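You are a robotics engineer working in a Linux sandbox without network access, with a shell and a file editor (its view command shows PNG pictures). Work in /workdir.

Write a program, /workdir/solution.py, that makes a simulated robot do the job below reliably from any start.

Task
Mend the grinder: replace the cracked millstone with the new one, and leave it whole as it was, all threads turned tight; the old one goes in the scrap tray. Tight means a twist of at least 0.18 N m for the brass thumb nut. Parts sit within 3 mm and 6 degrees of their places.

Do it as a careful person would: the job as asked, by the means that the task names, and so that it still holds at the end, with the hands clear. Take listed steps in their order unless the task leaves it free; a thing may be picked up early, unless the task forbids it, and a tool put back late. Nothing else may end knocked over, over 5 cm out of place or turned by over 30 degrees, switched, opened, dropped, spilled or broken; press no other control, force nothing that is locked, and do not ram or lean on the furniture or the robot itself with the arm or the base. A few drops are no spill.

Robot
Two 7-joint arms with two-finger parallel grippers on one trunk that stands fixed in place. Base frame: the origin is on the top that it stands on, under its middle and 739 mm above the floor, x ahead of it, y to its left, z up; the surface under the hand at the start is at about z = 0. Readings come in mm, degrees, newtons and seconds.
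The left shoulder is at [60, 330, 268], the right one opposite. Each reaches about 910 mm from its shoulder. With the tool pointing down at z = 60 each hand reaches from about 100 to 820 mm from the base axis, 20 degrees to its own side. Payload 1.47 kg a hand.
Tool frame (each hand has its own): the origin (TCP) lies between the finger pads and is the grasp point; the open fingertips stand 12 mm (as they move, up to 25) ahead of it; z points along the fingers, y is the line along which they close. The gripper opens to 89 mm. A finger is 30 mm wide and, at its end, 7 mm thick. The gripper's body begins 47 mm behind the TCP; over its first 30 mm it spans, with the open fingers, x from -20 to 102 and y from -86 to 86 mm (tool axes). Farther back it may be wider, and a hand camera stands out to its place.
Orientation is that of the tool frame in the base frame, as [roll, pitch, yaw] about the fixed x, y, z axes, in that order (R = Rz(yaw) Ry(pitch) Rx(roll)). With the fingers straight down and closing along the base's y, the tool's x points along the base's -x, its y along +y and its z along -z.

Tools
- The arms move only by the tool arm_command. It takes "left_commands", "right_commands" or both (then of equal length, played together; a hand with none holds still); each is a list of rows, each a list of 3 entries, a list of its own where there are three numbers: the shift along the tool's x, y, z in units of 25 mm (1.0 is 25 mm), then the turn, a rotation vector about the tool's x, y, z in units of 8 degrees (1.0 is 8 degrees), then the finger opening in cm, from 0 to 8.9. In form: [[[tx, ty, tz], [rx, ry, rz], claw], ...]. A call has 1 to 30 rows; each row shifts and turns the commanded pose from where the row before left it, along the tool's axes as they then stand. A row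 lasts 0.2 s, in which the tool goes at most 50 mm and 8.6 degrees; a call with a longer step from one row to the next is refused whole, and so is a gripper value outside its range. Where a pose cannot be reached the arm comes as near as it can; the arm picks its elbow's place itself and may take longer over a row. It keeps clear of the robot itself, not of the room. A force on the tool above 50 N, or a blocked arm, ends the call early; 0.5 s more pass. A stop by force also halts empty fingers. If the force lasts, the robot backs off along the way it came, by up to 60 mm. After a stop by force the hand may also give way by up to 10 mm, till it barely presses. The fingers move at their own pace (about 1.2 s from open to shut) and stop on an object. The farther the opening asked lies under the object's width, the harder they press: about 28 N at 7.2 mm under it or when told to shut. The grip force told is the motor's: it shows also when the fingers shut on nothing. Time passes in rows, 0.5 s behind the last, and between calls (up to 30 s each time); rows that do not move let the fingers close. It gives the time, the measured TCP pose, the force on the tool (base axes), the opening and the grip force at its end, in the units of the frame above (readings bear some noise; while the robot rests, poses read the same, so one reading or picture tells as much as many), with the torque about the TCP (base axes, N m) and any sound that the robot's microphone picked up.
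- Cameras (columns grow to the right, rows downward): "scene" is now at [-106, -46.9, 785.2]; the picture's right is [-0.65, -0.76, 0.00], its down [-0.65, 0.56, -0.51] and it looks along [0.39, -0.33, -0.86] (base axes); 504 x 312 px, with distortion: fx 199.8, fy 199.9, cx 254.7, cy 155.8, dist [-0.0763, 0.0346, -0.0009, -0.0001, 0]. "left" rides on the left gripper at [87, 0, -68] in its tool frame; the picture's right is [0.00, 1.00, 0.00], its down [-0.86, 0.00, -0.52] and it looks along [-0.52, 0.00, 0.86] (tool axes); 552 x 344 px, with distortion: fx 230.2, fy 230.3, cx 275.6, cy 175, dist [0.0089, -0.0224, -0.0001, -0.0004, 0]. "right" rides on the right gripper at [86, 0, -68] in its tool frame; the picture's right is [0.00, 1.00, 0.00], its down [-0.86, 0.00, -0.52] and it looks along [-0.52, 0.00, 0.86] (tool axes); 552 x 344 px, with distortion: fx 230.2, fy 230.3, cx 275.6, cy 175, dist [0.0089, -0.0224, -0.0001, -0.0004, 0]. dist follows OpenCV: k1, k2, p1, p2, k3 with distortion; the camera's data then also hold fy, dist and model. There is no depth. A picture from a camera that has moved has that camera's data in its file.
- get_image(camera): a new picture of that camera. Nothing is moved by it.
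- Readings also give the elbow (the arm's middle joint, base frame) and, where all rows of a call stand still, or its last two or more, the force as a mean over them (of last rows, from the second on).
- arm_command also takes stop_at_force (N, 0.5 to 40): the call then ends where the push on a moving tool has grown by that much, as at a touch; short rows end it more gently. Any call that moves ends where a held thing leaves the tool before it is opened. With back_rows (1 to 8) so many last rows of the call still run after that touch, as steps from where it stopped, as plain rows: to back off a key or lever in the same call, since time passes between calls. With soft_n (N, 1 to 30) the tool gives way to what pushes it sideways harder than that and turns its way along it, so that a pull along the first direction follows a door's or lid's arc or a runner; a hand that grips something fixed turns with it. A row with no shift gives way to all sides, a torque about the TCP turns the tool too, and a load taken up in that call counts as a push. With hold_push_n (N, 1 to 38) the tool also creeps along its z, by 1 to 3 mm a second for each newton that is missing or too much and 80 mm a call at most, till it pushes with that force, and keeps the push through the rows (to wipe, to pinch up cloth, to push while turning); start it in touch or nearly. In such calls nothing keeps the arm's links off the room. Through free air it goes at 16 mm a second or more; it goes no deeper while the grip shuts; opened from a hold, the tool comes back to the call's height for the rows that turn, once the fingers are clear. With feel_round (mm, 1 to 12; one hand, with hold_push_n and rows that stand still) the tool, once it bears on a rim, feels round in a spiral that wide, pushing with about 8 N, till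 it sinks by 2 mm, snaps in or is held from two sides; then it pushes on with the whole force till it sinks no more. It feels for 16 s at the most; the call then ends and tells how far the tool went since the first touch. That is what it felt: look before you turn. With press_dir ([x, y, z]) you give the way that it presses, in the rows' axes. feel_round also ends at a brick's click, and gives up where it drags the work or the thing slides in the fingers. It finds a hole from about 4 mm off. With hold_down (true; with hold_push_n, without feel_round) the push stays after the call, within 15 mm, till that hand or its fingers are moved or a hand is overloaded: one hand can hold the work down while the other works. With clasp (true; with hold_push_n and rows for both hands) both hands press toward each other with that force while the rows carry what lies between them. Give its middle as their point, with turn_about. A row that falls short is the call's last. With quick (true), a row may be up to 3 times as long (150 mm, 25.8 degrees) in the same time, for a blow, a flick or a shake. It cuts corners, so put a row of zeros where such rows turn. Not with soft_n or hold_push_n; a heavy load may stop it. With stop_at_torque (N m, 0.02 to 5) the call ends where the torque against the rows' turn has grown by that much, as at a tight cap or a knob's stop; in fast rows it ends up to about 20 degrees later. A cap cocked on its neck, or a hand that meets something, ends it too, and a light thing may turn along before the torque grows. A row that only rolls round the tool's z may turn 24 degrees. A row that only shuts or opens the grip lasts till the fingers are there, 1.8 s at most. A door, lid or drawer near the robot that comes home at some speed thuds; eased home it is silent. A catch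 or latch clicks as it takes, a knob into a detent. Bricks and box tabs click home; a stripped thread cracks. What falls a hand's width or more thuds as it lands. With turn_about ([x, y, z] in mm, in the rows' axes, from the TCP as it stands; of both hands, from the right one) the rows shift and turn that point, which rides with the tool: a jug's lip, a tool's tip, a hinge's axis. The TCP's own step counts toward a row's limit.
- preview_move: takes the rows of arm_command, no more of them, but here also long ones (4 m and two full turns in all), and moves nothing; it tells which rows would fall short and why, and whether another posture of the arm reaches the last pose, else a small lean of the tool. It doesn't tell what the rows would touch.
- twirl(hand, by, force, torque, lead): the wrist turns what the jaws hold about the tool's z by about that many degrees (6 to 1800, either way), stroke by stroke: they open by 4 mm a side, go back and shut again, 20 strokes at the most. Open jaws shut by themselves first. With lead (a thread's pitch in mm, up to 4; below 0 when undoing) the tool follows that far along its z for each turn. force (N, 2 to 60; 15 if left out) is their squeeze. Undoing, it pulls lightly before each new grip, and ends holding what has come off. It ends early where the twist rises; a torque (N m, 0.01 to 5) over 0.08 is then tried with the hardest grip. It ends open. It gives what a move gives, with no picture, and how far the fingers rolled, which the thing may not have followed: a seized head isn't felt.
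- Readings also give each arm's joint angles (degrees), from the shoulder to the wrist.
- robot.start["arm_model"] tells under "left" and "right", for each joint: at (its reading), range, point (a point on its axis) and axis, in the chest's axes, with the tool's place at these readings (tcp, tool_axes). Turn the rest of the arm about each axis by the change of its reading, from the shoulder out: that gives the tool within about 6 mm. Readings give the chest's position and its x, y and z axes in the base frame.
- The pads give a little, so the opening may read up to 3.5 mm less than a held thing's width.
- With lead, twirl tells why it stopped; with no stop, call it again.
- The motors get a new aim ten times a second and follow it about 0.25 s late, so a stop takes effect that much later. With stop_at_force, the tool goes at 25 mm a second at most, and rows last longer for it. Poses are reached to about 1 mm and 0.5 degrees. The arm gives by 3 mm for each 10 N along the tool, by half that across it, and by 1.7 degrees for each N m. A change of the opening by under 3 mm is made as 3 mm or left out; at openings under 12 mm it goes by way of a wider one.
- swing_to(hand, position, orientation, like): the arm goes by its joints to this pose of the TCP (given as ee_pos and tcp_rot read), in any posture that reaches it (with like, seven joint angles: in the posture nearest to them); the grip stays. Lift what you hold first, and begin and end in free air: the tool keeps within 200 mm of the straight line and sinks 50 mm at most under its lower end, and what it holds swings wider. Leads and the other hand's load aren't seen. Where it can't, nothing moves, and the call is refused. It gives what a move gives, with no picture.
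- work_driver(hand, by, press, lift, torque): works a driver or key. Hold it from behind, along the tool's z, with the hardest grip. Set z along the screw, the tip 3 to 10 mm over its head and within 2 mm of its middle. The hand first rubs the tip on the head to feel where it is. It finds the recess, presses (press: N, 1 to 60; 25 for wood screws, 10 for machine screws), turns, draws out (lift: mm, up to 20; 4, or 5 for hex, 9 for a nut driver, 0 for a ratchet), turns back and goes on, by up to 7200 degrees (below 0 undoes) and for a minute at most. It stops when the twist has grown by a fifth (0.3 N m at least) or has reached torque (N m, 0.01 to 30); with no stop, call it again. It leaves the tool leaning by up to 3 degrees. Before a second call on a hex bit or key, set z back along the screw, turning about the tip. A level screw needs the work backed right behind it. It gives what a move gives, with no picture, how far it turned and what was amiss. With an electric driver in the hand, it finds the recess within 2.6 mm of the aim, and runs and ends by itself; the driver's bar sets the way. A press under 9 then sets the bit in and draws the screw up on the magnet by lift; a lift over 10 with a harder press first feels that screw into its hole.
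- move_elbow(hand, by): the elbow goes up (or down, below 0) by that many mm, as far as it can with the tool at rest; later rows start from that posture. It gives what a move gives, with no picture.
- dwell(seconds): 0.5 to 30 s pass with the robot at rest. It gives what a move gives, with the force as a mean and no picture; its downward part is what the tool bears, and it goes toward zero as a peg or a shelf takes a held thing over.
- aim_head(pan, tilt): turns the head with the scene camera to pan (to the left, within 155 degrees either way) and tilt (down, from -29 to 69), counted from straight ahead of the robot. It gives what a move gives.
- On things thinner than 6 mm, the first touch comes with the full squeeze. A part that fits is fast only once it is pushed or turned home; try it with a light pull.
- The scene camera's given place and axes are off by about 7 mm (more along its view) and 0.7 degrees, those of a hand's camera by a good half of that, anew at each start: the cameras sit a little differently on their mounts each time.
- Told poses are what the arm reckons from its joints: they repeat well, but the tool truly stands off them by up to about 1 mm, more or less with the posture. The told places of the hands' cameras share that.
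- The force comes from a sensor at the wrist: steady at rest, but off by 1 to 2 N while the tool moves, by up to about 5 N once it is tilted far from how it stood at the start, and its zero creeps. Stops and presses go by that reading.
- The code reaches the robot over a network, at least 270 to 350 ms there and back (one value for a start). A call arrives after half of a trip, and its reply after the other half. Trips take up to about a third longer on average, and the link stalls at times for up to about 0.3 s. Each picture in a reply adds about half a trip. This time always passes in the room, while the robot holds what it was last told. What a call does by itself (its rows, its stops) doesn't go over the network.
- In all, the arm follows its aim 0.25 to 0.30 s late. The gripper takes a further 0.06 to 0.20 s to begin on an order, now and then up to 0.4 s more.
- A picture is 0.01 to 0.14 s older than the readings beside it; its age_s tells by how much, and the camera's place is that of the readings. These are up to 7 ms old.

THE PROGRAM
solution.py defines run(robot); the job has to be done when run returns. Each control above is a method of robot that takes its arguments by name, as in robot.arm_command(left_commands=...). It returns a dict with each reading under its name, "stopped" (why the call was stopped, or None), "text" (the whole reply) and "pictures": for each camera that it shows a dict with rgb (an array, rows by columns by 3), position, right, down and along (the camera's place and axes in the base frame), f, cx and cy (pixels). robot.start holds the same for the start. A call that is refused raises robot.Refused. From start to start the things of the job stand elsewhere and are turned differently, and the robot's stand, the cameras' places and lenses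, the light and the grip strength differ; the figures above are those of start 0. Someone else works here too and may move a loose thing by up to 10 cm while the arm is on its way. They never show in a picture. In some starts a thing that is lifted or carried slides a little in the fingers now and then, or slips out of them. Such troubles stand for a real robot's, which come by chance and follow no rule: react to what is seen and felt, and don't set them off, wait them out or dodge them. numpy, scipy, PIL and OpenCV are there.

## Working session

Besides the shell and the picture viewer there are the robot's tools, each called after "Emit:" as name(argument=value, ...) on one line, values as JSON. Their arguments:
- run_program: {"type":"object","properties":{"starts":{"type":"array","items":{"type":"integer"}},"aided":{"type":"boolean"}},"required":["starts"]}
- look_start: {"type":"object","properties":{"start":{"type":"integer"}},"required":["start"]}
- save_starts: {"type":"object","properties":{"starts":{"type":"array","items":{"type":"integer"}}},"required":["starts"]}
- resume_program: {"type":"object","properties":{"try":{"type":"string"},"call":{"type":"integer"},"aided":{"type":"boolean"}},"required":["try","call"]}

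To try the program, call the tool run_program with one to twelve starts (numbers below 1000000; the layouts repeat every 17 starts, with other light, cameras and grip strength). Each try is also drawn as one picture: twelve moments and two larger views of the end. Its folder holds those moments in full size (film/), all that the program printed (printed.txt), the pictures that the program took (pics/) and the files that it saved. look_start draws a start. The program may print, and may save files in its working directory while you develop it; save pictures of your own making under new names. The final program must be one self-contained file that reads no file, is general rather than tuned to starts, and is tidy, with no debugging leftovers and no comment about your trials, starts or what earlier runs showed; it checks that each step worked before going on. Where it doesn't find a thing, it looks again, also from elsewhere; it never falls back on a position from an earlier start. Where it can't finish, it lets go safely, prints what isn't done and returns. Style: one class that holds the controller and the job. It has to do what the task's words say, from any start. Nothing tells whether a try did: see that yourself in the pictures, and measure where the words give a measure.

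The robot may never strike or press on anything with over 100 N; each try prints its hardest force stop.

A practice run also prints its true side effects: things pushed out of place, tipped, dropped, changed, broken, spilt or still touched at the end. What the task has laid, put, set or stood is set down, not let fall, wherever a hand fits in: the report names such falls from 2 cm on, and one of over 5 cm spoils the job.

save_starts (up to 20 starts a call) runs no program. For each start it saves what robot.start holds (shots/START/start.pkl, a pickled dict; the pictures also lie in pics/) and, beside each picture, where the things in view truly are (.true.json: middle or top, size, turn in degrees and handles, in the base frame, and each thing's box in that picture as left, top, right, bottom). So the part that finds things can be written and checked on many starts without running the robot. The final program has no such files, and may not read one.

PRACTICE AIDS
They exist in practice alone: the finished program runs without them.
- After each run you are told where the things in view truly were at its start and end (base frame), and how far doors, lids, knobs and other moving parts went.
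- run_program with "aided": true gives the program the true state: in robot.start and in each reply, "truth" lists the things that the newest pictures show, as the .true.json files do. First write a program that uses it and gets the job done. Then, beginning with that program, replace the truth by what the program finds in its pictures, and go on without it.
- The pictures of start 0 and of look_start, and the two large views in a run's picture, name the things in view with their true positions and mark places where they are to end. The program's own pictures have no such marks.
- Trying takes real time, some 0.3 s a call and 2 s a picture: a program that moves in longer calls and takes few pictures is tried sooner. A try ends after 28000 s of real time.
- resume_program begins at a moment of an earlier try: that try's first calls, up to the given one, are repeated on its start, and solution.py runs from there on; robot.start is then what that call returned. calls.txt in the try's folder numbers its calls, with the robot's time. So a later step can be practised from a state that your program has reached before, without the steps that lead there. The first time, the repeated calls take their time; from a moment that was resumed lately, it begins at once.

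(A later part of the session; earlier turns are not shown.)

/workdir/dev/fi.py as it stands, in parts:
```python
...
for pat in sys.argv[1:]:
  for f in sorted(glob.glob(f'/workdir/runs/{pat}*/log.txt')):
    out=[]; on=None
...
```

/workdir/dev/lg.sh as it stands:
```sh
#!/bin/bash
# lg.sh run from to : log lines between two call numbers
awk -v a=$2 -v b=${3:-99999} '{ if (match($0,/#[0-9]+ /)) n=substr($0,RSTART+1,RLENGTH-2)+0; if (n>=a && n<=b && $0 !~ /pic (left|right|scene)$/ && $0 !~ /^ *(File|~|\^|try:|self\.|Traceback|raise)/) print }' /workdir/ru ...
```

```bash
cd /workdir && sed -n 318,378p src/a_head.py; cat dev/build.sh; cat dev/tail.py; cat dev/h1.py
```

```text
    return np.stack([np.hypot(x, y), heading((x, y)), z, wrap(yaw - heading((x, y))), lean], -1)


def from_polar(arm, polar):
    distance, azimuth, z, yaw, lean = np.moveaxis(polar, -1, 0)
    x, y, _ = np.moveaxis(arm.foot + distance[..., None] * bearing(azimuth), -1, 0)
    return np.stack([x, y, z, yaw + azimuth, lean], -1)


def arm_frames(arm, joints):
    """The tool's place and axes, and a point and the axis of each joint, for each row of joint angles."""
    axes, shift = np.tile(LEVEL, (len(joints), 1, 1)), np.zeros((len(joints), 3))
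    turns = turn(((joints - arm.at)[..., None] * arm.axes).reshape(-1, 3)).reshape(-1, 7, 3, 3)
    points, directions = [], []
    for k in range(7):
        points.append(axes @ arm.points[k] + shift)
        directions.append(axes @ arm.axes[k])
        axes = axes @ turns[:, k]
        shift = points[-1] - axes @ arm.points[k]
    return axes @ arm.tcp + shift, axes @ arm.tool, np.stack(points, 1), np.stack(directions, 1)


def postures(arm, joints, paths):
    """The joint angles along each path of stances when the arm moves least, and whether it gets there."""
    joints = np.array(np.broadcast_to(joints, (len(paths), 7)), float)
    found, reached = [], []
    for stances in np.swapaxes(paths, 0, 1):
        aims = attitudes(stances)
        for _ in range(3):
            tcp, axes, points, directions = arm_frames(arm, joints)
            twist = np.cross(axes, aims, axis=1).sum(2) / 2
            error = np.c_[(stances[:, :3] - tcp) / 300, twist]
            slopes = np.concatenate([np.cross(directions, tcp[:, None] - points) / 300, directions], -1)
            step = slopes @ np.linalg.solve(np.swapaxes(slopes, 1, 2) @ slopes + 1e-3 * np.eye(6), error[..., None])
            joints = np.clip(joints + np.degrees(np.clip(step[..., 0], -0.3, 0.3)), *arm.limits)
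        found.append(joints)
        reached.append((np.abs(error).max(1) < 0.01) & ((axes * aims).sum((1, 2)) > 2))
    return np.stack(found, 1), np.stack(reached, 1)


def natural_postures(arm, paths):
    """The joint angles along each short path of stances, coming from the arm reaching straight out at it."""
    seed = np.tile([0.0, -20, 0, 120, 0, 80, 0], (len(paths), 1))
    tcp = arm_frames(arm, seed[:1])[0][0]
    goal = to_polar(arm, paths[:, 0])
    start = goal * [0, 1, 0, 0, 0] + [apart(tcp, arm.foot), 0, tcp[2], 0, 0]
    seed[:, 0] = wrap(goal[:, 1] - heading(tcp - arm.foot)) * np.sign(arm.axes[0, 2])
    lead_in = start[:, None] + (goal - start)[:, None] * np.linspace(0, 1, 10)[:, None]
    joints, reached = postures(arm, seed, np.concatenate([from_polar(arm, lead_in), paths], 1))
    return joints[:, 10:], reached[:, 10:]


def ease(arm, joints):
    """How far the postures keep from the joints' ends and from being stretched or twisted, on the scale of a gap."""
    travel = np.minimum(joints - arm.limits[0], arm.limits[1] - joints).min(-1)
    strain = np.maximum([np.abs(joints[..., 2]) - 55, 60 - joints[..., 3], 25 - np.abs(joints[..., 5])], 0).sum(0)
    return np.minimum(4 * travel + 5, 40 - 1.5 * strain)


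def arm_balls(arm, joints):
    """Balls (centres, radii) that cover the arm from its shoulder to its wrist."""
#!/bin/bash
# build.sh [dev [try call]]   (env HOOK=file appends a dev hook)
cd /workdir
cat src/a_head.py src/b_job.py > solution.py
if [ "$1" = dev ]; then cat dev/tail.py $HOOK >> solution.py; [ -n "$2" ] && sed -i "s/^RESUME = None/RESUME = ('$2', $3)/" solution.py; fi
python -c "import ast;ast.parse(open('solution.py').read())"


# ---------------------------------------------------------------- DEV ONLY
import pickle, traceback, time, copy
np.set_printoptions(precision=1, suppress=True, linewidth=220)
RESUME = None


class Proxy:
    def __init__(s, robot, replay=None):
        s.r = robot; s.Refused = robot.Refused; s.start = replay[0][2] if replay else robot.start
        s.log = [('start', {}, s.start)]; s.replay = replay or []; s.f = open('log.txt', 'w'); s.depth = 0
        s.truth = {}; s.ctx = []; s.pics = 0; s.note(s.start); s.t = 0

    def note(s, rep):
        for x in rep.get('truth', []) or []: s.truth[x['name']] = x

    def w(s, *a):
        print('  ' * s.depth + ' '.join(str(x) for x in a), file=s.f, flush=True)

    def __getattr__(s, name):
        def f(**kw):
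            n = len(s.log)
            if n < len(s.replay):
                nm, k0, rep = s.replay[n]
                assert nm == name, (n, nm, name)
                if isinstance(rep, str):
                    s.log.append((name, kw, rep)); raise s.Refused(rep)
            else:
                try: rep = getattr(s.r, name)(**kw)
                except s.Refused as e:
                    s.log.append((name, kw, str(e))); s.w(f'#{n}', name, 'REFUSED', e); raise
            s.log.append((name, kw, rep)); s.note(rep)
            h = kw.get('hand') or ('left' if 'left_commands' in kw else 'right')
            if name == 'get_image': s.w(f'#{n} pic', kw['camera']); return rep
            s.t = rep['time_s']
            opts = {k: (len(v) if k.endswith('commands') else v) for k, v in kw.items() if k not in ('hand', 'position', 'orientation', 'like')}
            R = Rotation.from_euler('xyz', rep[h + '_tcp_rot'], degrees=True).as_matrix()
            yl = np.array([wrap(heading(R[:, 1]) + 90), np.degrees(np.arctan2(-R[2, 0], -R[2, 2])), np.degrees(np.arcsin(R[2, 1]))])
            s.w(f'#{n} {s.t:.0f}s', name.replace('arm_command', 'cmd'), h[0], ' '.join(f'{k.replace("left_commands", "n").replace("right_commands", "n")}={v}' for k, v in opts.items()), np.array(rep[h + '_ee_pos']), yl,
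                'F', np.array(rep[h + '_ft_force']), 'Tz', rep[h + '_ft_torque'][2], 'op', rep[h + '_opening'], 'STOP ' + rep['stopped'][:(60 if name == 'arm_command' else 300)] if rep['stopped'] else '')
            extra = [l for l in rep['text'].split('\n') if l and not l.startswith(('left_', 'right_', 'chest', 'head', 'time_s', 'truth', 'stopped', 'Stopped'))]
            if extra and (name != 'arm_command' or 'sound' in ' '.join(extra) or 'feel_round' in kw): s.w('    ', ' | '.join(extra)[:400])
            return rep
        return f


TRUE = dict(base='grinder base', tray='scrap', nut='brass thumb nut')


def true_pose(P, name):
    t = P.truth.get(TRUE.get(name, name)) or next((v for k, v in P.truth.items() if name in k), None)
    if not t: return None
    if name == 'tray': return np.r_[t['top'][:2], 0], t['yaw'], 0
    return np.array(t['centre']) - [0, 0, t['size'][2] / 2], t['yaw'], t.get('tilt')


def versus(P, name, pose, job, hand=None):
    t = true_pose(P, name)
    text = f'{name} at {pose[0]} yaw {heading(pose[1][:, 0]):.1f} tilt {tilt_of(pose):.1f}'
    if t is None: return text
    centre = pose[0] + pose[1] @ [37.5, 0, 20] - 20 * UP if name == 'crank' else pose[0]
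    if name not in ('base', 'tray', 'crank'):
        half = middle_of(name)[2]; centre = pose[0] + half * (pose[1][:, 2] - UP)
    d = (centre - t[0]) @ turn(job.stance(hand or job.busy)[3] * UP)
    return text + f' ERR {d} true yaw {t[1]} tilt {t[2]}'


def snapshot(job):
    d = copy.deepcopy({k: v for k, v in vars(job).items() if k not in ('robot', 'room', 'arms', 'state')})
    d['state'] = {k: v for k, v in job.state.items() if k.startswith(('left', 'right'))}
    return d


def run(robot):
    replay = None
    if RESUME: replay = pickle.load(open(f'/workdir/runs/{RESUME[0]}/log.pkl', 'rb'))['log'][:RESUME[1] + 1]
    P = Proxy(robot, replay)
    g = globals(); last = {}
    for fn in ('fit', 'search'):
        def wrapf(fn, f0):
            def f(*a, **k):
                r = f0(*a, **k); last[fn[0]] = max(round(float(r[1]), 2), last.get(fn[0], 0)); return r
            return f
        g[fn] = wrapf(fn, g[fn])
    def trace(name):
        f0 = getattr(GrinderJob, name)
        def f(self, *a, **k):
            vis = name.startswith('locate') or name in ('find', 'calibrate')
            what = 'base' if name == 'locate_base' else self.held.name if name == 'locate_load' else self.stack[-1] if name == 'locate_top' else a[0] if vis else None
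            if not vis: P.w('>', name, *[x for x in a if isinstance(x, (str, int, float, list))], self.held.name if self.held else self.stack[-1] if name == 'take_off' else ''); P.depth += 1
            else: before = snapshot(self); last.clear()
            t0 = time.process_time()
            try: r = f0(self, *a, **k)
            except Exception as e:
                if not getattr(e, 'told', 0): P.w('!!', name, repr(e), last if vis else ''); P.notes.append(f'#{len(P.log) - 1} {e}'); e.told = 1
                raise
            finally:
                if not vis: P.depth -= 1
                else: P.ctx.append(dict(fn=name, what=what, call=len(P.log) - 1, args=[x for x in a if isinstance(x, (str, int, float))], truth=dict(P.truth), before=before, after=snapshot(self)))
            if name == 'calibrate': P.w('= mount', what, self.mounts[what][0][0], round(self.mounts[what][1], 2), last)
            elif name == 'find' and not r: P.w('= find', what, 'NOT FOUND', last)
            elif vis:
                pose = compose(a[0].tool, self.held.pose) if name == 'locate_load' else r if name == 'locate_top' else self.places[what]
                P.ctx[-1]['result'] = pose
                P.w('=', name, versus(P, what, pose, self), last, f'off {self.held.pose[0]} lean {resting_lean(self.held.pose[1][:, 2]):.1f}' if name == 'locate_load' else '', f'{time.process_time() - t0:.1f}s')
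            if name == 'choose_station': P.w('= station', self.worker, round(self.station_yaw))
            if name == 'choose_grip': P.w('= grip', r.hand, r.stance, round(r.room), round(r.merit))
            return r
        setattr(GrinderJob, name, f)
    for name in dir(GrinderJob):
        if name.startswith('locate') or name in TRACED: trace(name)
    job = GrinderJob(P); t0 = time.process_time(); P.notes = []
    if HOOK: HOOK(job, P)
    try: job.run()
    except Exception:
        P.w(traceback.format_exc()); print(traceback.format_exc()[-300:])
    finally:
        pickle.dump(dict(log=P.log, ctx=P.ctx), open('log.pkl', 'wb'))
        print('calls', len(P.log), 'time', P.t, 'cpu', round(time.process_time() - t0), 'tight', job.tight, '|'.join(P.notes)[:330])


HOOK = None
TRACED = 'find calibrate seek back_off abandon_load inspect choose_station choose_grip take_off park scrap pick put_on set_down unscrew screw_down feel_in regain leave approach'.split()
def HOOK(job, P):
    def pick(job, name):
        res = []
        for hand, hover in (('right', [300, -270, 300, 15, 30.]), ('left', [330, -200, 330, -30, 10.])):
            job.claw[hand] = 72
            job.travel(hand, np.array(hover))
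            for yaw in (-30, -15, 0, 15, 30, 45, 75, 90, 105, 120):
                for lean in (10, 20, 30, 38, 50):
                    st = np.array([128, -238, 29, yaw, lean], float)
                    poses = [job.tool(hand)] + [(s[:3], attitudes(s)) for s in (st + [100, 0, 200, 0, 0], st + [30, 0, 70, 0, 0], st)]
                    rows = [[(d[:3] / 25).tolist(), (d[3:] / 8).tolist(), 7.2] for d in (step_between(a, b) for a, b in zip(poses, poses[1:]))]
                    r = P.r.preview_move(**{hand + '_commands': rows})
                    res.append((hand, st, {k: v for k, v in r.items() if k != 'pictures'}))
            pickle.dump(res, open('probe.pkl', 'wb'))
        raise ZeroDivisionError
    GrinderJob.pick = pick
```

```bash
cd /workdir && cat dev/sim.py; cat dev/rp.py; cat dev/lf.sh; ls runs | tail -30; df -h /workdir | tail -1
```

```text
"""Offline kinematic dry run of the whole job: real survey pictures, perfect vision, no physics."""
import sys,time; sys.path[:0]=['/workdir/dev']
exec(open('/workdir/src/a_head.py').read()+open('/workdir/src/b_job.py').read())
from data import *
np.set_printoptions(precision=1, suppress=True, linewidth=220)
class Fake:
    Refused=ValueError
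    def __init__(s,start): s.start=start; s.next=None
    def get_image(s,camera): return s.next
def put(j,h,st,q=None):
    j.state[h+'_ee_pos']=st[:3]-j.offset(h); j.state[h+'_tcp_rot']=Rotation.from_matrix(attitudes(st)).as_euler('xyz',degrees=True)
    j.state[h+'_joint angles']=natural_postures(j.arms[h],st[None,None])[0][0,0] if q is None else q
def job_for(s,cls=GrinderJob):
    l,T=survey(s); r=Fake(l[0][2]); j=cls(r); V=[]
    for t,c,rep in l[1:]:
        if t!='survey': continue
        r.next=rep
        if c!='scene':
            p,R=compose(camera_pose(rep['pictures'][c]),invert(HAND_CAMERA))
            j.state[c+'_ee_pos']=p; j.state[c+'_tcp_rot']=Rotation.from_matrix(R).as_euler('xyz',degrees=True)
            st=j.stance(c); put(j,c,st); j.rests[c]=SimpleNamespace(stance=st,joints=j.joints(c))
        V.append(GrinderJob.look(j,c))
    return j,V,T
class Dry(GrinderJob):
    def note(s,*a): s.out.append(' '.join(str(x) for x in a))
    def look(s,c): return SimpleNamespace(tints={},load=None)
    def follow(s,h,path,**o):
        s.busy=h; path=np.array(path); P=[s.stance(h)]
        for st in path:
            ch=np.r_[st[:3]-P[-1][:3],wrap(st[3:]-P[-1][3:])]; n=int(max(np.linalg.norm(ch[:3])/44,np.hypot(*ch[3:])/7))+1; P+=list(P[-1]+ch*np.arange(1,n+1)[:,None]/n)
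        q,ok=postures(s.arms[h],s.joints(h),np.array(P[1:])[None]); put(s,h,P[-1],q[0,-1]); s.n+=len(P); s.state[h+'_opening']=s.claw[h] or s.opening(h)
        if not ok.all(): s.note('UNREACHED',h,P[-1])
        if q[0,:,3].min()<40: s.note('J4',round(q[0,:,3].min()))
    def rows(s,h,steps,**o): s.busy=h
    def call(s,c,**k):
        if c=='move_elbow': put(s,k['hand'],s.stance(k['hand'])); s.n+=10
    def close_on(s,name,h,pose):
        s.state[h+'_opening']=GRIPS[name][0]; GrinderJob.close_on(s,name,h,pose)
    def unscrew(s,st): s.close_on('nut',s.worker,upright(np.r_[st[:2],211]))
    def screw_down(s): s.approach(); s.tight=True
    def thread_holds(s): return True
    def locate(s,name,v,reach):
        if name in s.moves and reach==6:
            s.true[name]=s.moves.pop(name)(s); s.note('MOVED',name[:4],s.true[name][0],round(tilt_of(s.true[name]))); s.stray(name)
        return s.places[name]
    def find(s,name,views): s.places[name]=s.true[name]; s.strayed.discard(name); return True
    def locate_base(s,v,h): pass
    def locate_load(s,v): pass
    def locate_top(s,v): s.proud=0; return s.places['base'][0]+SEATS[s.stack[-1]]*UP,s.places['base'][1]
    def feel_in(s,aim): s.follow(s.worker,[aim])
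    def inspect(s):
        s.choose_station(); s.travel(s.worker,s.over_grinder('nut')[1]); s.inspected=True
        s.note(s.worker,round(wrap(s.station_yaw-heading(s.places['base'][0]-s.arms[s.worker].foot))))
    def set_down(s,point,yaw):
        name,h=s.held.name,s.held.hand; st=s.load_stances(point,yaw); s.travel(h,st+lifted(HOVER)); s.follow(h,[st]); o,A=s.load_pose()
        s.places[name]=(o,A) if A[2,2]<.98 else upright(np.r_[o[:2],point[2]],heading(A[:,0])); s.let_go(); s.rise(h,st[2]+HOVER); s.marks.append((point,yaw))
        if name==OLD or h!=s.worker or abs(st[4]-GRIPS[name][2])>1: s.note('set',name[:4],h[0],round(st[4]),'tray'*bool(point[2]))
    def choose_grip(s,name):
        g=GrinderJob.choose_grip(s,name)
        if g.room<12 or g.hand!=s.worker or g.stance[4]!=GRIPS[name][2]: s.note('grip',name[:4],g.hand[0],g.stance[4],'room',round(g.room))
        return g
    def advance(s):
        try: GrinderJob.advance(s)
        except LookupError as e:
            if 'where it was' not in str(e): s.note('!!',e)
            raise
    def get_ready(s): pass
def draw(j,T=None):
    H=(j.room.gaps<0).sum(-1)*10
    im=np.zeros(H.shape+(3,),np.uint8); im[j.room.margin>0]=(60,80,140); im[H>0]=np.stack([H*0+100,H*.9,H*.9],-1)[H>0]
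    im=cv2.resize(im[::-1,::-1],None,fx=2,fy=2,interpolation=0)
    P=lambda x,y:(int((1095-y)/5),int((1095-x)/5))
    n,d=j.room.wall; t=np.array([-n[1],n[0],0]); cv2.line(im,P(*(n*d+900*t)[:2]),P(*(n*d-900*t)[:2]),(0,0,255),1)
    for k,pose in j.first.items():
        for p in placed(pose,hull(SHAPES[k])): cv2.circle(im,P(*p[:2]),0,(0,255,0))
    if T and 'grinder leaflet' in T:
        x=T['grinder leaflet']; b=cv2.boxPoints(((x['centre'][0],x['centre'][1]),tuple(x['size'][:2]),x['yaw'])); cv2.polylines(im,[np.array([P(*p) for p in b])],True,(255,255,255),1)
    for y in (330,-330): cv2.circle(im,P(60,y),10,(255,0,0),1)
    for p,y in j.marks+[(j.places['base'][0],j.station_yaw or 0)]: cv2.circle(im,P(*p[:2]),4,(255,255,0)); cv2.line(im,P(*p[:2]),P(*(p+80*bearing(y))[:2]),(255,255,0),1)
    return im[40:-40,50:-30]
def save(ims,cols):
    while len(ims)%cols: ims.append(ims[0]*0)
    cv2.imwrite('/workdir/view/b.png',np.vstack([np.hstack(ims[i:i+cols]) for i in range(0,len(ims),cols)]))
def dry(s,moves=None,quiet=False):
    j,V,T=job_for(s,Dry); t0=time.time(); j.out=[]; j.marks=[]; j.n=0; j.moves=moves or {}; j.true={}
    for name,tn in (('base','grinder base'),('tray','tray'),(NEW,NEW)): j.places[name]=upright([*T[tn]['centre'][:2],0],T[tn]['yaw'])
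    j.first=dict(j.places); j.map_room(V); j.run()
    print(s,'OK' if j.tight else 'FAIL','|'.join(j.out)[:700],'rows',j.n,f'{time.time()-t0:.0f}s',flush=True)
    return j,T
if __name__=='__main__':
    save([draw(*dry(s)) for s in [int(a) for a in sys.argv[1:]] or range(17)],4)
"""Replay helpers: contexts of the locate calls of a dev run.  rp.py scale run:call,call[b|t|l]"""
import sys,pickle,copy,re; sys.path[:0]=['/workdir/dev']
exec(open('/workdir/src/a_head.py').read()+open('/workdir/src/b_job.py').read())
np.set_printoptions(precision=1, suppress=True, linewidth=220)
_t=open('/workdir/dev/tail.py').read(); exec(_t[_t.index('TRUE ='):_t.index('def run(robot)')])
class Fake:
    Refused=ValueError
    def __init__(s,start): s.start=start; s.next=None
    def get_image(s,camera): return s.next
_c={}
def load(run):
    if run not in _c: _c.clear(); _c[run]=pickle.load(open(f'/workdir/runs/{run}/log.pkl','rb'))
    return _c[run]
def setup(run,c,when='before',room=False):
    L=load(run)['log']; r=Fake(L[0][2]); j=GrinderJob(r); d=copy.deepcopy(c[when])
    j.state.update(d.pop('state')); vars(j).update(d)
    if room:
        V=[]; keep=j.places; st=dict(j.state); held=j.held; j.held=None; offs=copy.deepcopy(j.offsets)
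        j.places=[x for x in load(run)['ctx'] if x['fn']=='find'][2]['after']['places']; stack=j.stack; j.stack=['base',*STRIPPING[::-1]]
        for n in (1,2): j.state.update(L[n][2])
        for n in (3,4,5): r.next=L[n][2]; V.append(j.look(L[n][1]['camera']))
        j.map_room(V); j.places=keep; j.state=st; j.held=held; j.stack=stack; j.offsets=offs
    n=c['call']
    while L[n][0]!='get_image': n-=1
    r.next=L[n][2]; r.truth=c['truth']; return j,j.look(L[n][1]['camera']),r
def ctx_at(run,call,fn=None):
    return [c for c in load(run)['ctx'] if c['call']<=call and (fn is None or c['fn']==fn)][-1]
def overlay(v,items,sc=4,size=(70,70),centre=None,gam=0.6,flip=True,sp=2.5,txt=''):
    allp=[]
    for shape,pose in items:
        P,_=in_sight(without(v,'load'),shape,pose,sp); allp.append(project(v,P@pose[1].T+pose[0]))
    c=((allp[0].min(0)+allp[0].max(0))/2 if len(allp[0]) else np.array([276,172.])) if centre is None else centre
    M=np.array([[-sc,0,sc*(size[0]+c[0])],[0,-sc,sc*(size[1]+c[1])]],float)
    im=cv2.warpAffine((255*(v.rgb[...,::-1]/255.)**gam).astype(np.uint8),M,(int(2*sc*size[0]),int(2*sc*size[1])),flags=cv2.INTER_CUBIC)
    for q,col in zip(allp,[(255,255,0),(0,0,255),(0,255,0)]):
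        for u in q@M[:,:2].T+M[:,2]: cv2.circle(im,(int(round(u[0])),int(round(u[1]))),1,col,-1)
    cv2.putText(im,txt,(4,14),0,0.5,(0,255,255),1)
    return im
def save(ims,cols):
    while len(ims)%cols: ims.append(ims[0]*0)
    cv2.imwrite('/workdir/view/b.png',np.vstack([np.hstack(ims[i:i+cols]) for i in range(0,len(ims),cols)]))
def show(run,c,sc=3,size=(80,80),prior=False):
    j,v,r=setup(run,c); items=[]; name=c['what']
    shape=stacked(j.stack,['base']) if name=='base' else stacked(j.stack,[name],-SEATS[name]) if c['fn']=='locate_top' else SHAPES[name]
    if 'result' in c: items.append((shape,c['result']))
    if prior or not items:
        p=j.load_pose() if c['fn']=='locate_load' else (j.places['base'][0]+(SEATS[name]+j.proud)*UP,j.places['base'][1]) if c['fn']=='locate_top' else j.places.get(name)
        if p is not None: items.append((shape,p))
    if not items: items=[(shape,upright([0,0,0]))]
    return overlay(v,items,sc,size,txt=f"{run} #{c['call']} {c['fn']} {name}")
if __name__=='__main__':
    ims=[]; sc=float(sys.argv[1]); 
    for a in sys.argv[2:]:
        run,calls=a.split(':')
        for k in calls.split(','):
            for c in load(run)['ctx']:
                if c['fn']!='calibrate' and c['call']==int(re.sub('[a-z]','',k)) and (k[-1].isdigit() or (c['fn']+'_____t')[7]==k[-1]): ims.append(show(run,c,sc,(240/sc,240/sc)))
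    save(ims,min(3,len(ims)))
#!/bin/bash
W=175 /workdir/dev/lg.sh "$@" | sed -E 's/yaw [-0-9.]+ tilt 0.0 //; s/ [0-9.]+s$//; s/ Tz [-0-9.]+//; s/ cmd / /; s/: the force on the tool cha.*/ force/; s/ ty [-0-9.]+ tilt 0 / /; s/.match.: /m/; s/.fit.: /f/'
018_start16
018_start2
018_start3
018_start6
018_start7
018_start8
018_start9
019_start1
019_start5
020_start5
021_start5
022_start0
022_start12
022_start14
022_start3
022_start4
022_start5
022_start8
022_start9
023_start9
024_start19
024_start23
024_start24
024_start26
024_start27
024_start28
024_start30
024_start32
024_start33
024_start5
/dev/vda        252G  3.5G   78G   5% /
```

```bash
cd /workdir && ls runs/024_start5 runs/024_start5/film; dev/lf.sh 024_start5 150 200 | grep -v "n=1 " | head -80
```

```text
runs/024_start5:
calls.txt
film
film.png
log.pkl
log.txt
pics
printed.txt
solution.py

runs/024_start5/film:
00_0s.png
01_26s.png
02_64s.png
03_87s.png
04_124s.png
05_156s.png
06_222s.png
07_281s.png
08_393s.png
09_497s.png
10_653s.png
11_695s.png
 #150 360s r n=22 saf=4.0 [200.9 -122.1 165.9] [55.9 38.2 0.2] F [-0.3 -0.3 0.4] op 78.0 
 = locate_base base at [200.6 -123.3 -1.1] ERR [0.3 0.7 -1.1] {'s': 0.73, 'f': 0.81}
 = locate_top cracked millstone at [200.5 -123.7 83.9] ERR [-0.9 0. -1.1] {'s': 0.63, 'f': 0.55}
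 #152 364s r n=11 saf=4.0 [200.3 -123.2 119.7] [56. 37.7 0.1] F [-0.5 -0.5 0.5] op 78.0 
 #154 372s r n=30 saf=12 [200.9 -122.4 267.9] [55.9 37.6 0.1] F [-0.4 -0.3 -1.1] op 56.7 
> scrap cracked millstone
 > set_down 340.0 cracked millstone
 #155 378s r n=22 [386.3 -426.5 109.3] [-20. 37.9 0.2] F [-0.1 0.1 -0.9] op 56.7 
 = locate_load cracked millstone at [383.7 -426.2 74.2] yaw -19.9 tilt 1.2 ERR [-1.5 0.3 -0.8] {'s': 0.74, 'f': 0.71} off [20.4 0.1 28.3] lean 38.1
 = locate tray at [408.7 -431. 0. ] ERR [1.2 1.5 0. ] {'s': 0.67, 'f': 0.64}
 !! set_down LookupError('the tray has been moved') 
> back_off cracked millstone
> scrap cracked millstone
 > set_down 340.0 cracked millstone
 #157 380s r n=3 [409. -431. 109.1] [-19.9 37.9 -0.2] F [-0.2 0.1 -1.2] op 56.7 
 = locate_load cracked millstone at [407.2 -430.6 74. ] yaw -19.9 tilt 1.1 ERR [-1.8 -0.3 0. ] {'s': 0.73, 'f': 0.69} off [20.5 0.1 28.1] lean 38.0
 = locate tray at [406.2 -430.3 0. ] ERR [-1.4 1.3 0. ] {'s': 0.85, 'f': 0.72}
 #159 384s r n=3 saf=8 [407.2 -430. 69.7] [-19.9 37.9 0.3] F [-0.1 -0.1 -0.8] op 56.7 
 #160 388s r n=29 saf=2 [407.9 -430.9 38.9] [-20.4 37.9 -0.2] F [-0.1 0.1 0.3] op 56.7 STOP row 15  force
 #162 393s r n=15 saf=12 [408.1 -431.1 109.4] [-20.4 37.8 -0.2] F [-0.2 0. -0.1] op 72.1 
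 = locate cracked millstone at [407.9 -429.9 4. ] ERR [-0.5 1. 0. ] {'s': 0.9, 'f': 0.62}
> pick new millstone 
 > choose_grip new millstone 
 = grip right [139.9 -235.9 28.8 6. 28. ] 3 -1
 #164 397s r n=12 [138.2 -236.3 100.3] [6.2 28.1 0.3] F [-0.1 -0.3 0. ] op 78.0 
 = locate new millstone at [127.3 -237.7 0. ] ERR [-0.7 0.4 0. ] {'s': 0.87, 'f': 0.67}
 #166 399s r n=16 saf=4.0 [138.6 -236.5 98.4] [6.1 28.3 0. ] F [-0.2 -0.3 0.2] op 78.0 
 !! pick LookupError('the right hand touched something on its way down') 
> back_off 
> pick new millstone 
 > choose_grip new millstone 
 = grip right [126.1 -226.7 28.8 96. 28. ] -3 -7
 #168 408s r n=23 [126.4 -226.6 99.1] [95.9 28. -0. ] F [0.1 -0.3 0.1] op 78.0 
 = locate new millstone at [126.9 -239.5 0. ] ERR [-1.4 1.3 0. ] {'s': 0.88, 'f': 0.7}
 #170 412s r n=16 saf=4.0 [125.4 -227.8 32.7] [95.8 27.6 0.4] F [0.1 -0.2 0.1] op 78.0 STOP row 16  force
 !! pick LookupError('the right hand touched something on its way down') 
> back_off 
 #172 417s r n=13 saf=12 [125.2 -227.1 95.5] [95.7 27.6 0.3] F [0.1 0.2 0.2] op 78.0 
> pick new millstone 
 > choose_grip new millstone 
 = grip right [139. -238.2 28.9 186. -38. ] 0 -11
 #173 424s r n=21 [138.9 -238.4 99. ] [-173.9 -38.4 0.2] F [-0.3 0. 0.6] op 78.0 
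 #174 426s move_elbow r by=200 [138.8 -238.1 99.2] [-173.9 -38.3 0.2] F [-0.3 0. 0.5] op 78.0 
 right hand out of reach, approached as far as the arm can: row 1
 = locate new millstone at [127.9 -239.4 0. ] ERR [0.2 1.4 0. ] {'s': 1.0, 'f': 0.89}
 #176 428s r n=15 saf=4.0 [140.4 -237.3 94.7] [-173.9 -37.8 -0.2] F [-0.2 0. 0.1] op 78.0 
 !! pick LookupError('the right hand touched something on its way down') 
> back_off 
> pick new millstone 
 > choose_grip new millstone 
 = grip right [138.7 -237.1 28.8 12. 28. ] 4 -11
 #178 438s r n=18 [190.8 -177.8 240.4] [87.2 -0.3 -0.2] F [0.5 0. 0. ] op 78.0 
 #179 442s r n=17 [138.6 -237.5 98.5] [12.4 28.2 -0.1] F [0. 0. 0.4] op 78.0 
 #180 444s move_elbow r by=200 [138.9 -236.8 98.3] [12.4 28. -0.2] F [0. 0.2 0.1] op 78.0 
 right hand out of reach, approached as far as the arm can: row 1
 = locate new millstone at [127.2 -238.5 0. ] ERR [-0.9 -0.3 0. ] {'s': 0.86, 'f': 0.64}
 #182 449s r n=15 saf=4.0 [137.7 -235.8 32.9] [12. 28. -0.3] F [-0.5 -0.8 0.6] op 78.0 STOP row 15  force
 !! pick LookupError('the right hand touched something on its way down') 
> back_off 
 #184 452s r n=13 saf=12 [137.7 -236. 40.1] [11.9 28. -0.2] F [-0.1 0.1 0.2] op 78.0 
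 !! back_off LookupError('the right hand was held back on its way up') 
> pick new millstone 
 > choose_grip new millstone 
 = grip right [126.1 -227.5 28.8 96. 28. ] -3 -19
 #185 455s r n=24 [136.3 -235.7 57. ] [11.9 27.8 0.5] F [-0.2 -0.1 -0.1] op 78.0 
 !! pick LookupError("the right hand didn't get where it should: the arm fell short") 
> back_off 
 #187 458s r n=8 saf=12 [137. -235.6 95.2] [11.9 28. -0.2] F [0. -0.3 -0.2] op 78.0 
> pick new millstone 
 > choose_grip new millstone 
 = grip right [138. -236.2 28.8 12. 28. ] 4 -23
 #188 460s r n=3 [138.5 -235.6 99. ] [11.9 28. -0.2] F [0. -0.3 -0.1] op 78.0 
 #189 462s move_elbow r by=200 [138.1 -235.6 98.8] [11.9 28. -0.2] F [0.1 -0.5 0.1] op 78.0 
 right hand out of reach, approached as far as the arm can: row 1
 = locate new millstone at [127.1 -238.4 0. ] ERR [-1. -0.2 0. ] {'s': 0.85, 'f': 0.71}
 #191 466s r n=15 saf=4.0 [137.1 -235.9 58.9] [12. 28. -0.] F [0.1 0. 0.3] op 78.0 
 !! pick LookupError('the right hand touched something on its way down') 
> back_off 
 #193 469s r n=8 saf=12 [137.5 -236.2 74.5] [12. 27.9 0. ] F [-0.2 -0.2 0.3] op 78.0 
 !! back_off LookupError('the right hand was held back on its way up') 
```

Emit:
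look_start(start=5)

```text
time_s: 0.0
left_ee_pos: [319.5, -23.9, 426.4]
left_tcp_rot: [180.0, 0.0, 180.0]
left_ft_force: [-0.2, -0.3, -0.1]
left_ft_torque: [0.06, -0.04, 0.0]
left_opening: 88.8
left_grasp_force: 0.1
left_joint angles: [48.5, -4.6, 4.9, 89.3, 0.4, 95.3, -126.6]
left_elbow: [76.0, 306.0, 564.1]
right_ee_pos: [420.1, -457.6, 411.3]
right_tcp_rot: [-180.0, -0.1, -180.0]
right_ft_force: [0.1, 0.0, 0.0]
right_ft_torque: [0.0, 0.01, 0.0]
right_opening: 88.8
right_grasp_force: 0.0
right_joint angles: [-57.3, -19.4, 29.3, 103.3, 9.3, 93.8, 151.3]
right_elbow: [52.1, -269.9, 559.9]
chest position: [-0.1, 0.2, 267.9]
chest axes: [[1.0, -0.0002, 0.0], [0.0002, 1.0, 0.0], [0.0, 0.0, 1.0]]
head pan, tilt: [-24.1, 60.6]
pictures: runs/025_start5/pics/000_scene.png, runs/025_start5/pics/000_right.png, runs/025_start5/pics/000_left.png
```

View /workdir/runs/025_start5/pics/000_scene.png

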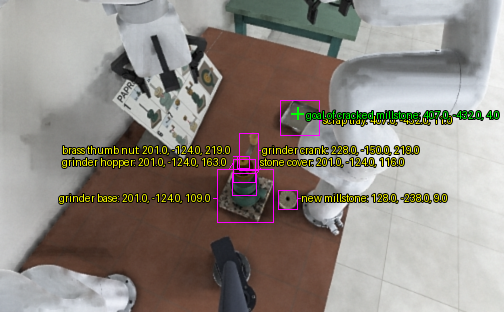

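View /workdir/runs/024_start5/film.png

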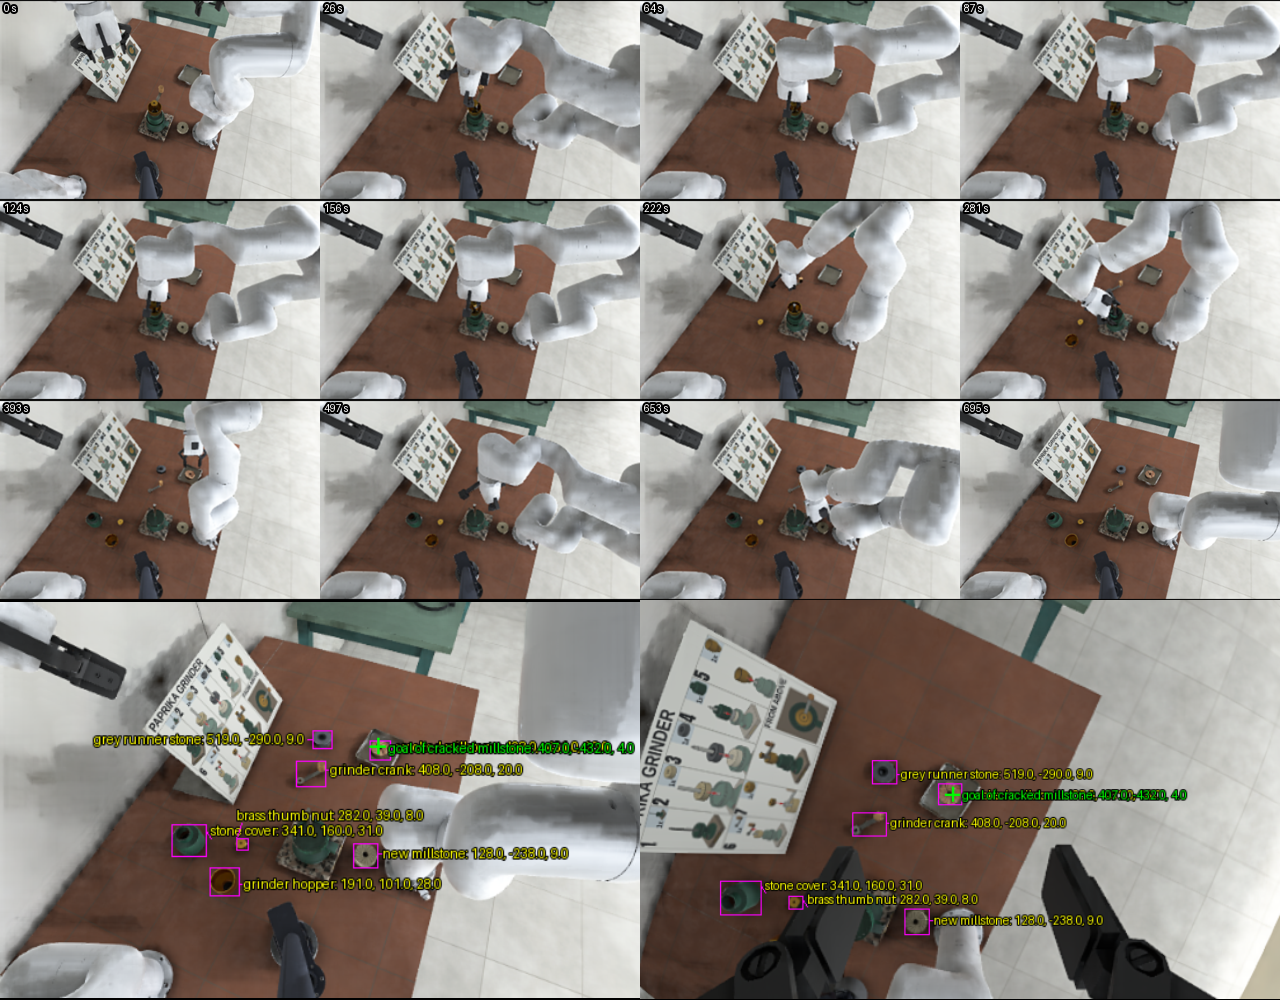

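```bash
cd /workdir && grep -H -B3 "slipped out" runs/0{16,17,18,19,22,23,24}_*/log.txt | grep -E "STOP|slipped" | sed -E 's/runs\///; s/\/log.txt//; s/F \[[^]]*\] Tz [-0-9.]+//; s/ +/ /g' | cut -c1-190; cat dev/tl.py
```

```text
017_start1- #122 276s cmd r n=24 stop_at_force=2.0 [ 406.3 -515.8 29.5] [-28.3 1. -0.2] op 0.0 STOP stopped in row 11 (right hand): the force on the tool change
017_start1: !! set_down LookupError('the crank slipped out of the fingers') 
017_start1: !! park LookupError('the crank slipped out of the fingers') 
017_start1: raise LookupError(f"the {name} slipped out of the fingers")
017_start1:LookupError: the crank slipped out of the fingers
018_start2- #113 265s cmd r n=19 [191.5 130.3 95.9] [74. -0.1 0.2] op 0.0 STOP stopped in row 19 (right hand): the held thing left the tool
018_start2: !! set_down LookupError('the crank slipped out of the fingers') 
018_start2: !! park LookupError('the crank slipped out of the fingers') 
018_start6- #176 405s cmd r n=21 stop_at_force=12 [ 255.5 -129.1 187. ] [45.7 38. 0.4] op 35.6 STOP stopped in row 5 (right hand): the held thing left the tool;
018_start6: !! withdraw LookupError('the cracked millstone slipped out of the fingers') 
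018_start6: !! take_off LookupError('the cracked millstone slipped out of the fingers') 
022_start4- #140 345s cmd r n=27 [ 339.9 -560.1 99.9] [-39.6 38.3 -0. ] op 21.6 STOP stopped in row 27 (right hand): the held thing left the tool
022_start4: !! set_down LookupError('the runner stone slipped out of the fingers') 
022_start5- #118 260s cmd r n=16 [191.4 75.9 155.9] [71.8 37.7 -0.1] op 4.3 STOP stopped in row 15 (right hand): the held thing left the tool
022_start5: !! set_down LookupError('the hopper slipped out of the fingers') 
022_start5- #157 368s cmd r n=22 [ 309.6 -284.7 237.3] [ 9.4 38. 0.1] op 26.7 STOP stopped in row 13 (right hand): the held thing left the tool
022_start5: !! set_down LookupError('the cracked millstone slipped out of the fingers') 
024_start19- #159 376s cmd r n=30 stop_at_force=12 [ 166.2 -157.2 214.1] [58.5 38. -0.1] op 40.7 STOP stopped in row 20 (right hand): the held thing left the tool
024_start19: !! take_off LookupError('the cracked millstone slipped out of the fingers') 
024_start24- #188 467s cmd r n=14 stop_at_force=12 [519.1 12.3 59.2] [99.8 38.1 0.2] op 26.5 STOP stopped in row 6 (right hand): the held thing left the tool;
024_start24: !! pick LookupError('the runner stone slipped out of the fingers') 
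024_start28- #141 340s cmd l n=27 stop_at_force=12 [206.4 119. 180.9] [-25.4 38.2 0.2] op 11.6 STOP stopped in row 11 (left hand): the held thing left the tool;
024_start28: !! take_off LookupError('the runner stone slipped out of the fingers') 
024_start30- #273 709s cmd l n=17 [351. 253.5 176.1] [ 6.9 -0.3 -0.1] op 0.0 STOP stopped in row 6 (left hand): the held thing left the tool; 
024_start30: !! put_on LookupError('the nut slipped out of the fingers') 
024_start33- #235 613s cmd l n=15 stop_at_force=12 [429.6 283.2 53.1] [142.6 -0.1 0.3] op 0.0 STOP stopped in row 6 (left hand): the held thing left the tool; 
024_start33: !! pick LookupError('the crank slipped out of the fingers') 
"""tilt history (only big changes) of all parts in runs"""
import sys,pickle,glob,os
for run in sorted(sum([glob.glob(f'/workdir/runs/{a}*') for a in sys.argv[1:]],[])):
    if not os.path.exists(run+'/log.pkl'): continue
    L=pickle.load(open(run+'/log.pkl','rb')); L=L['log'] if isinstance(L,dict) else L; last={}; out=[]
    for n,e in enumerate(L):
        r=e[-1]
        if not isinstance(r,dict): continue
        for t in r.get('truth') or []:
            k=t['name']; v=t.get('tilt')
            if v is None: continue
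            if abs(v-last.get(k,0))>25: out.append(f"#{n} {k.split()[-2][:3]}{k.split()[-1][:5]} {v}"); last[k]=v
    if out: print(os.path.basename(run),' | '.join(out[:12]))
```

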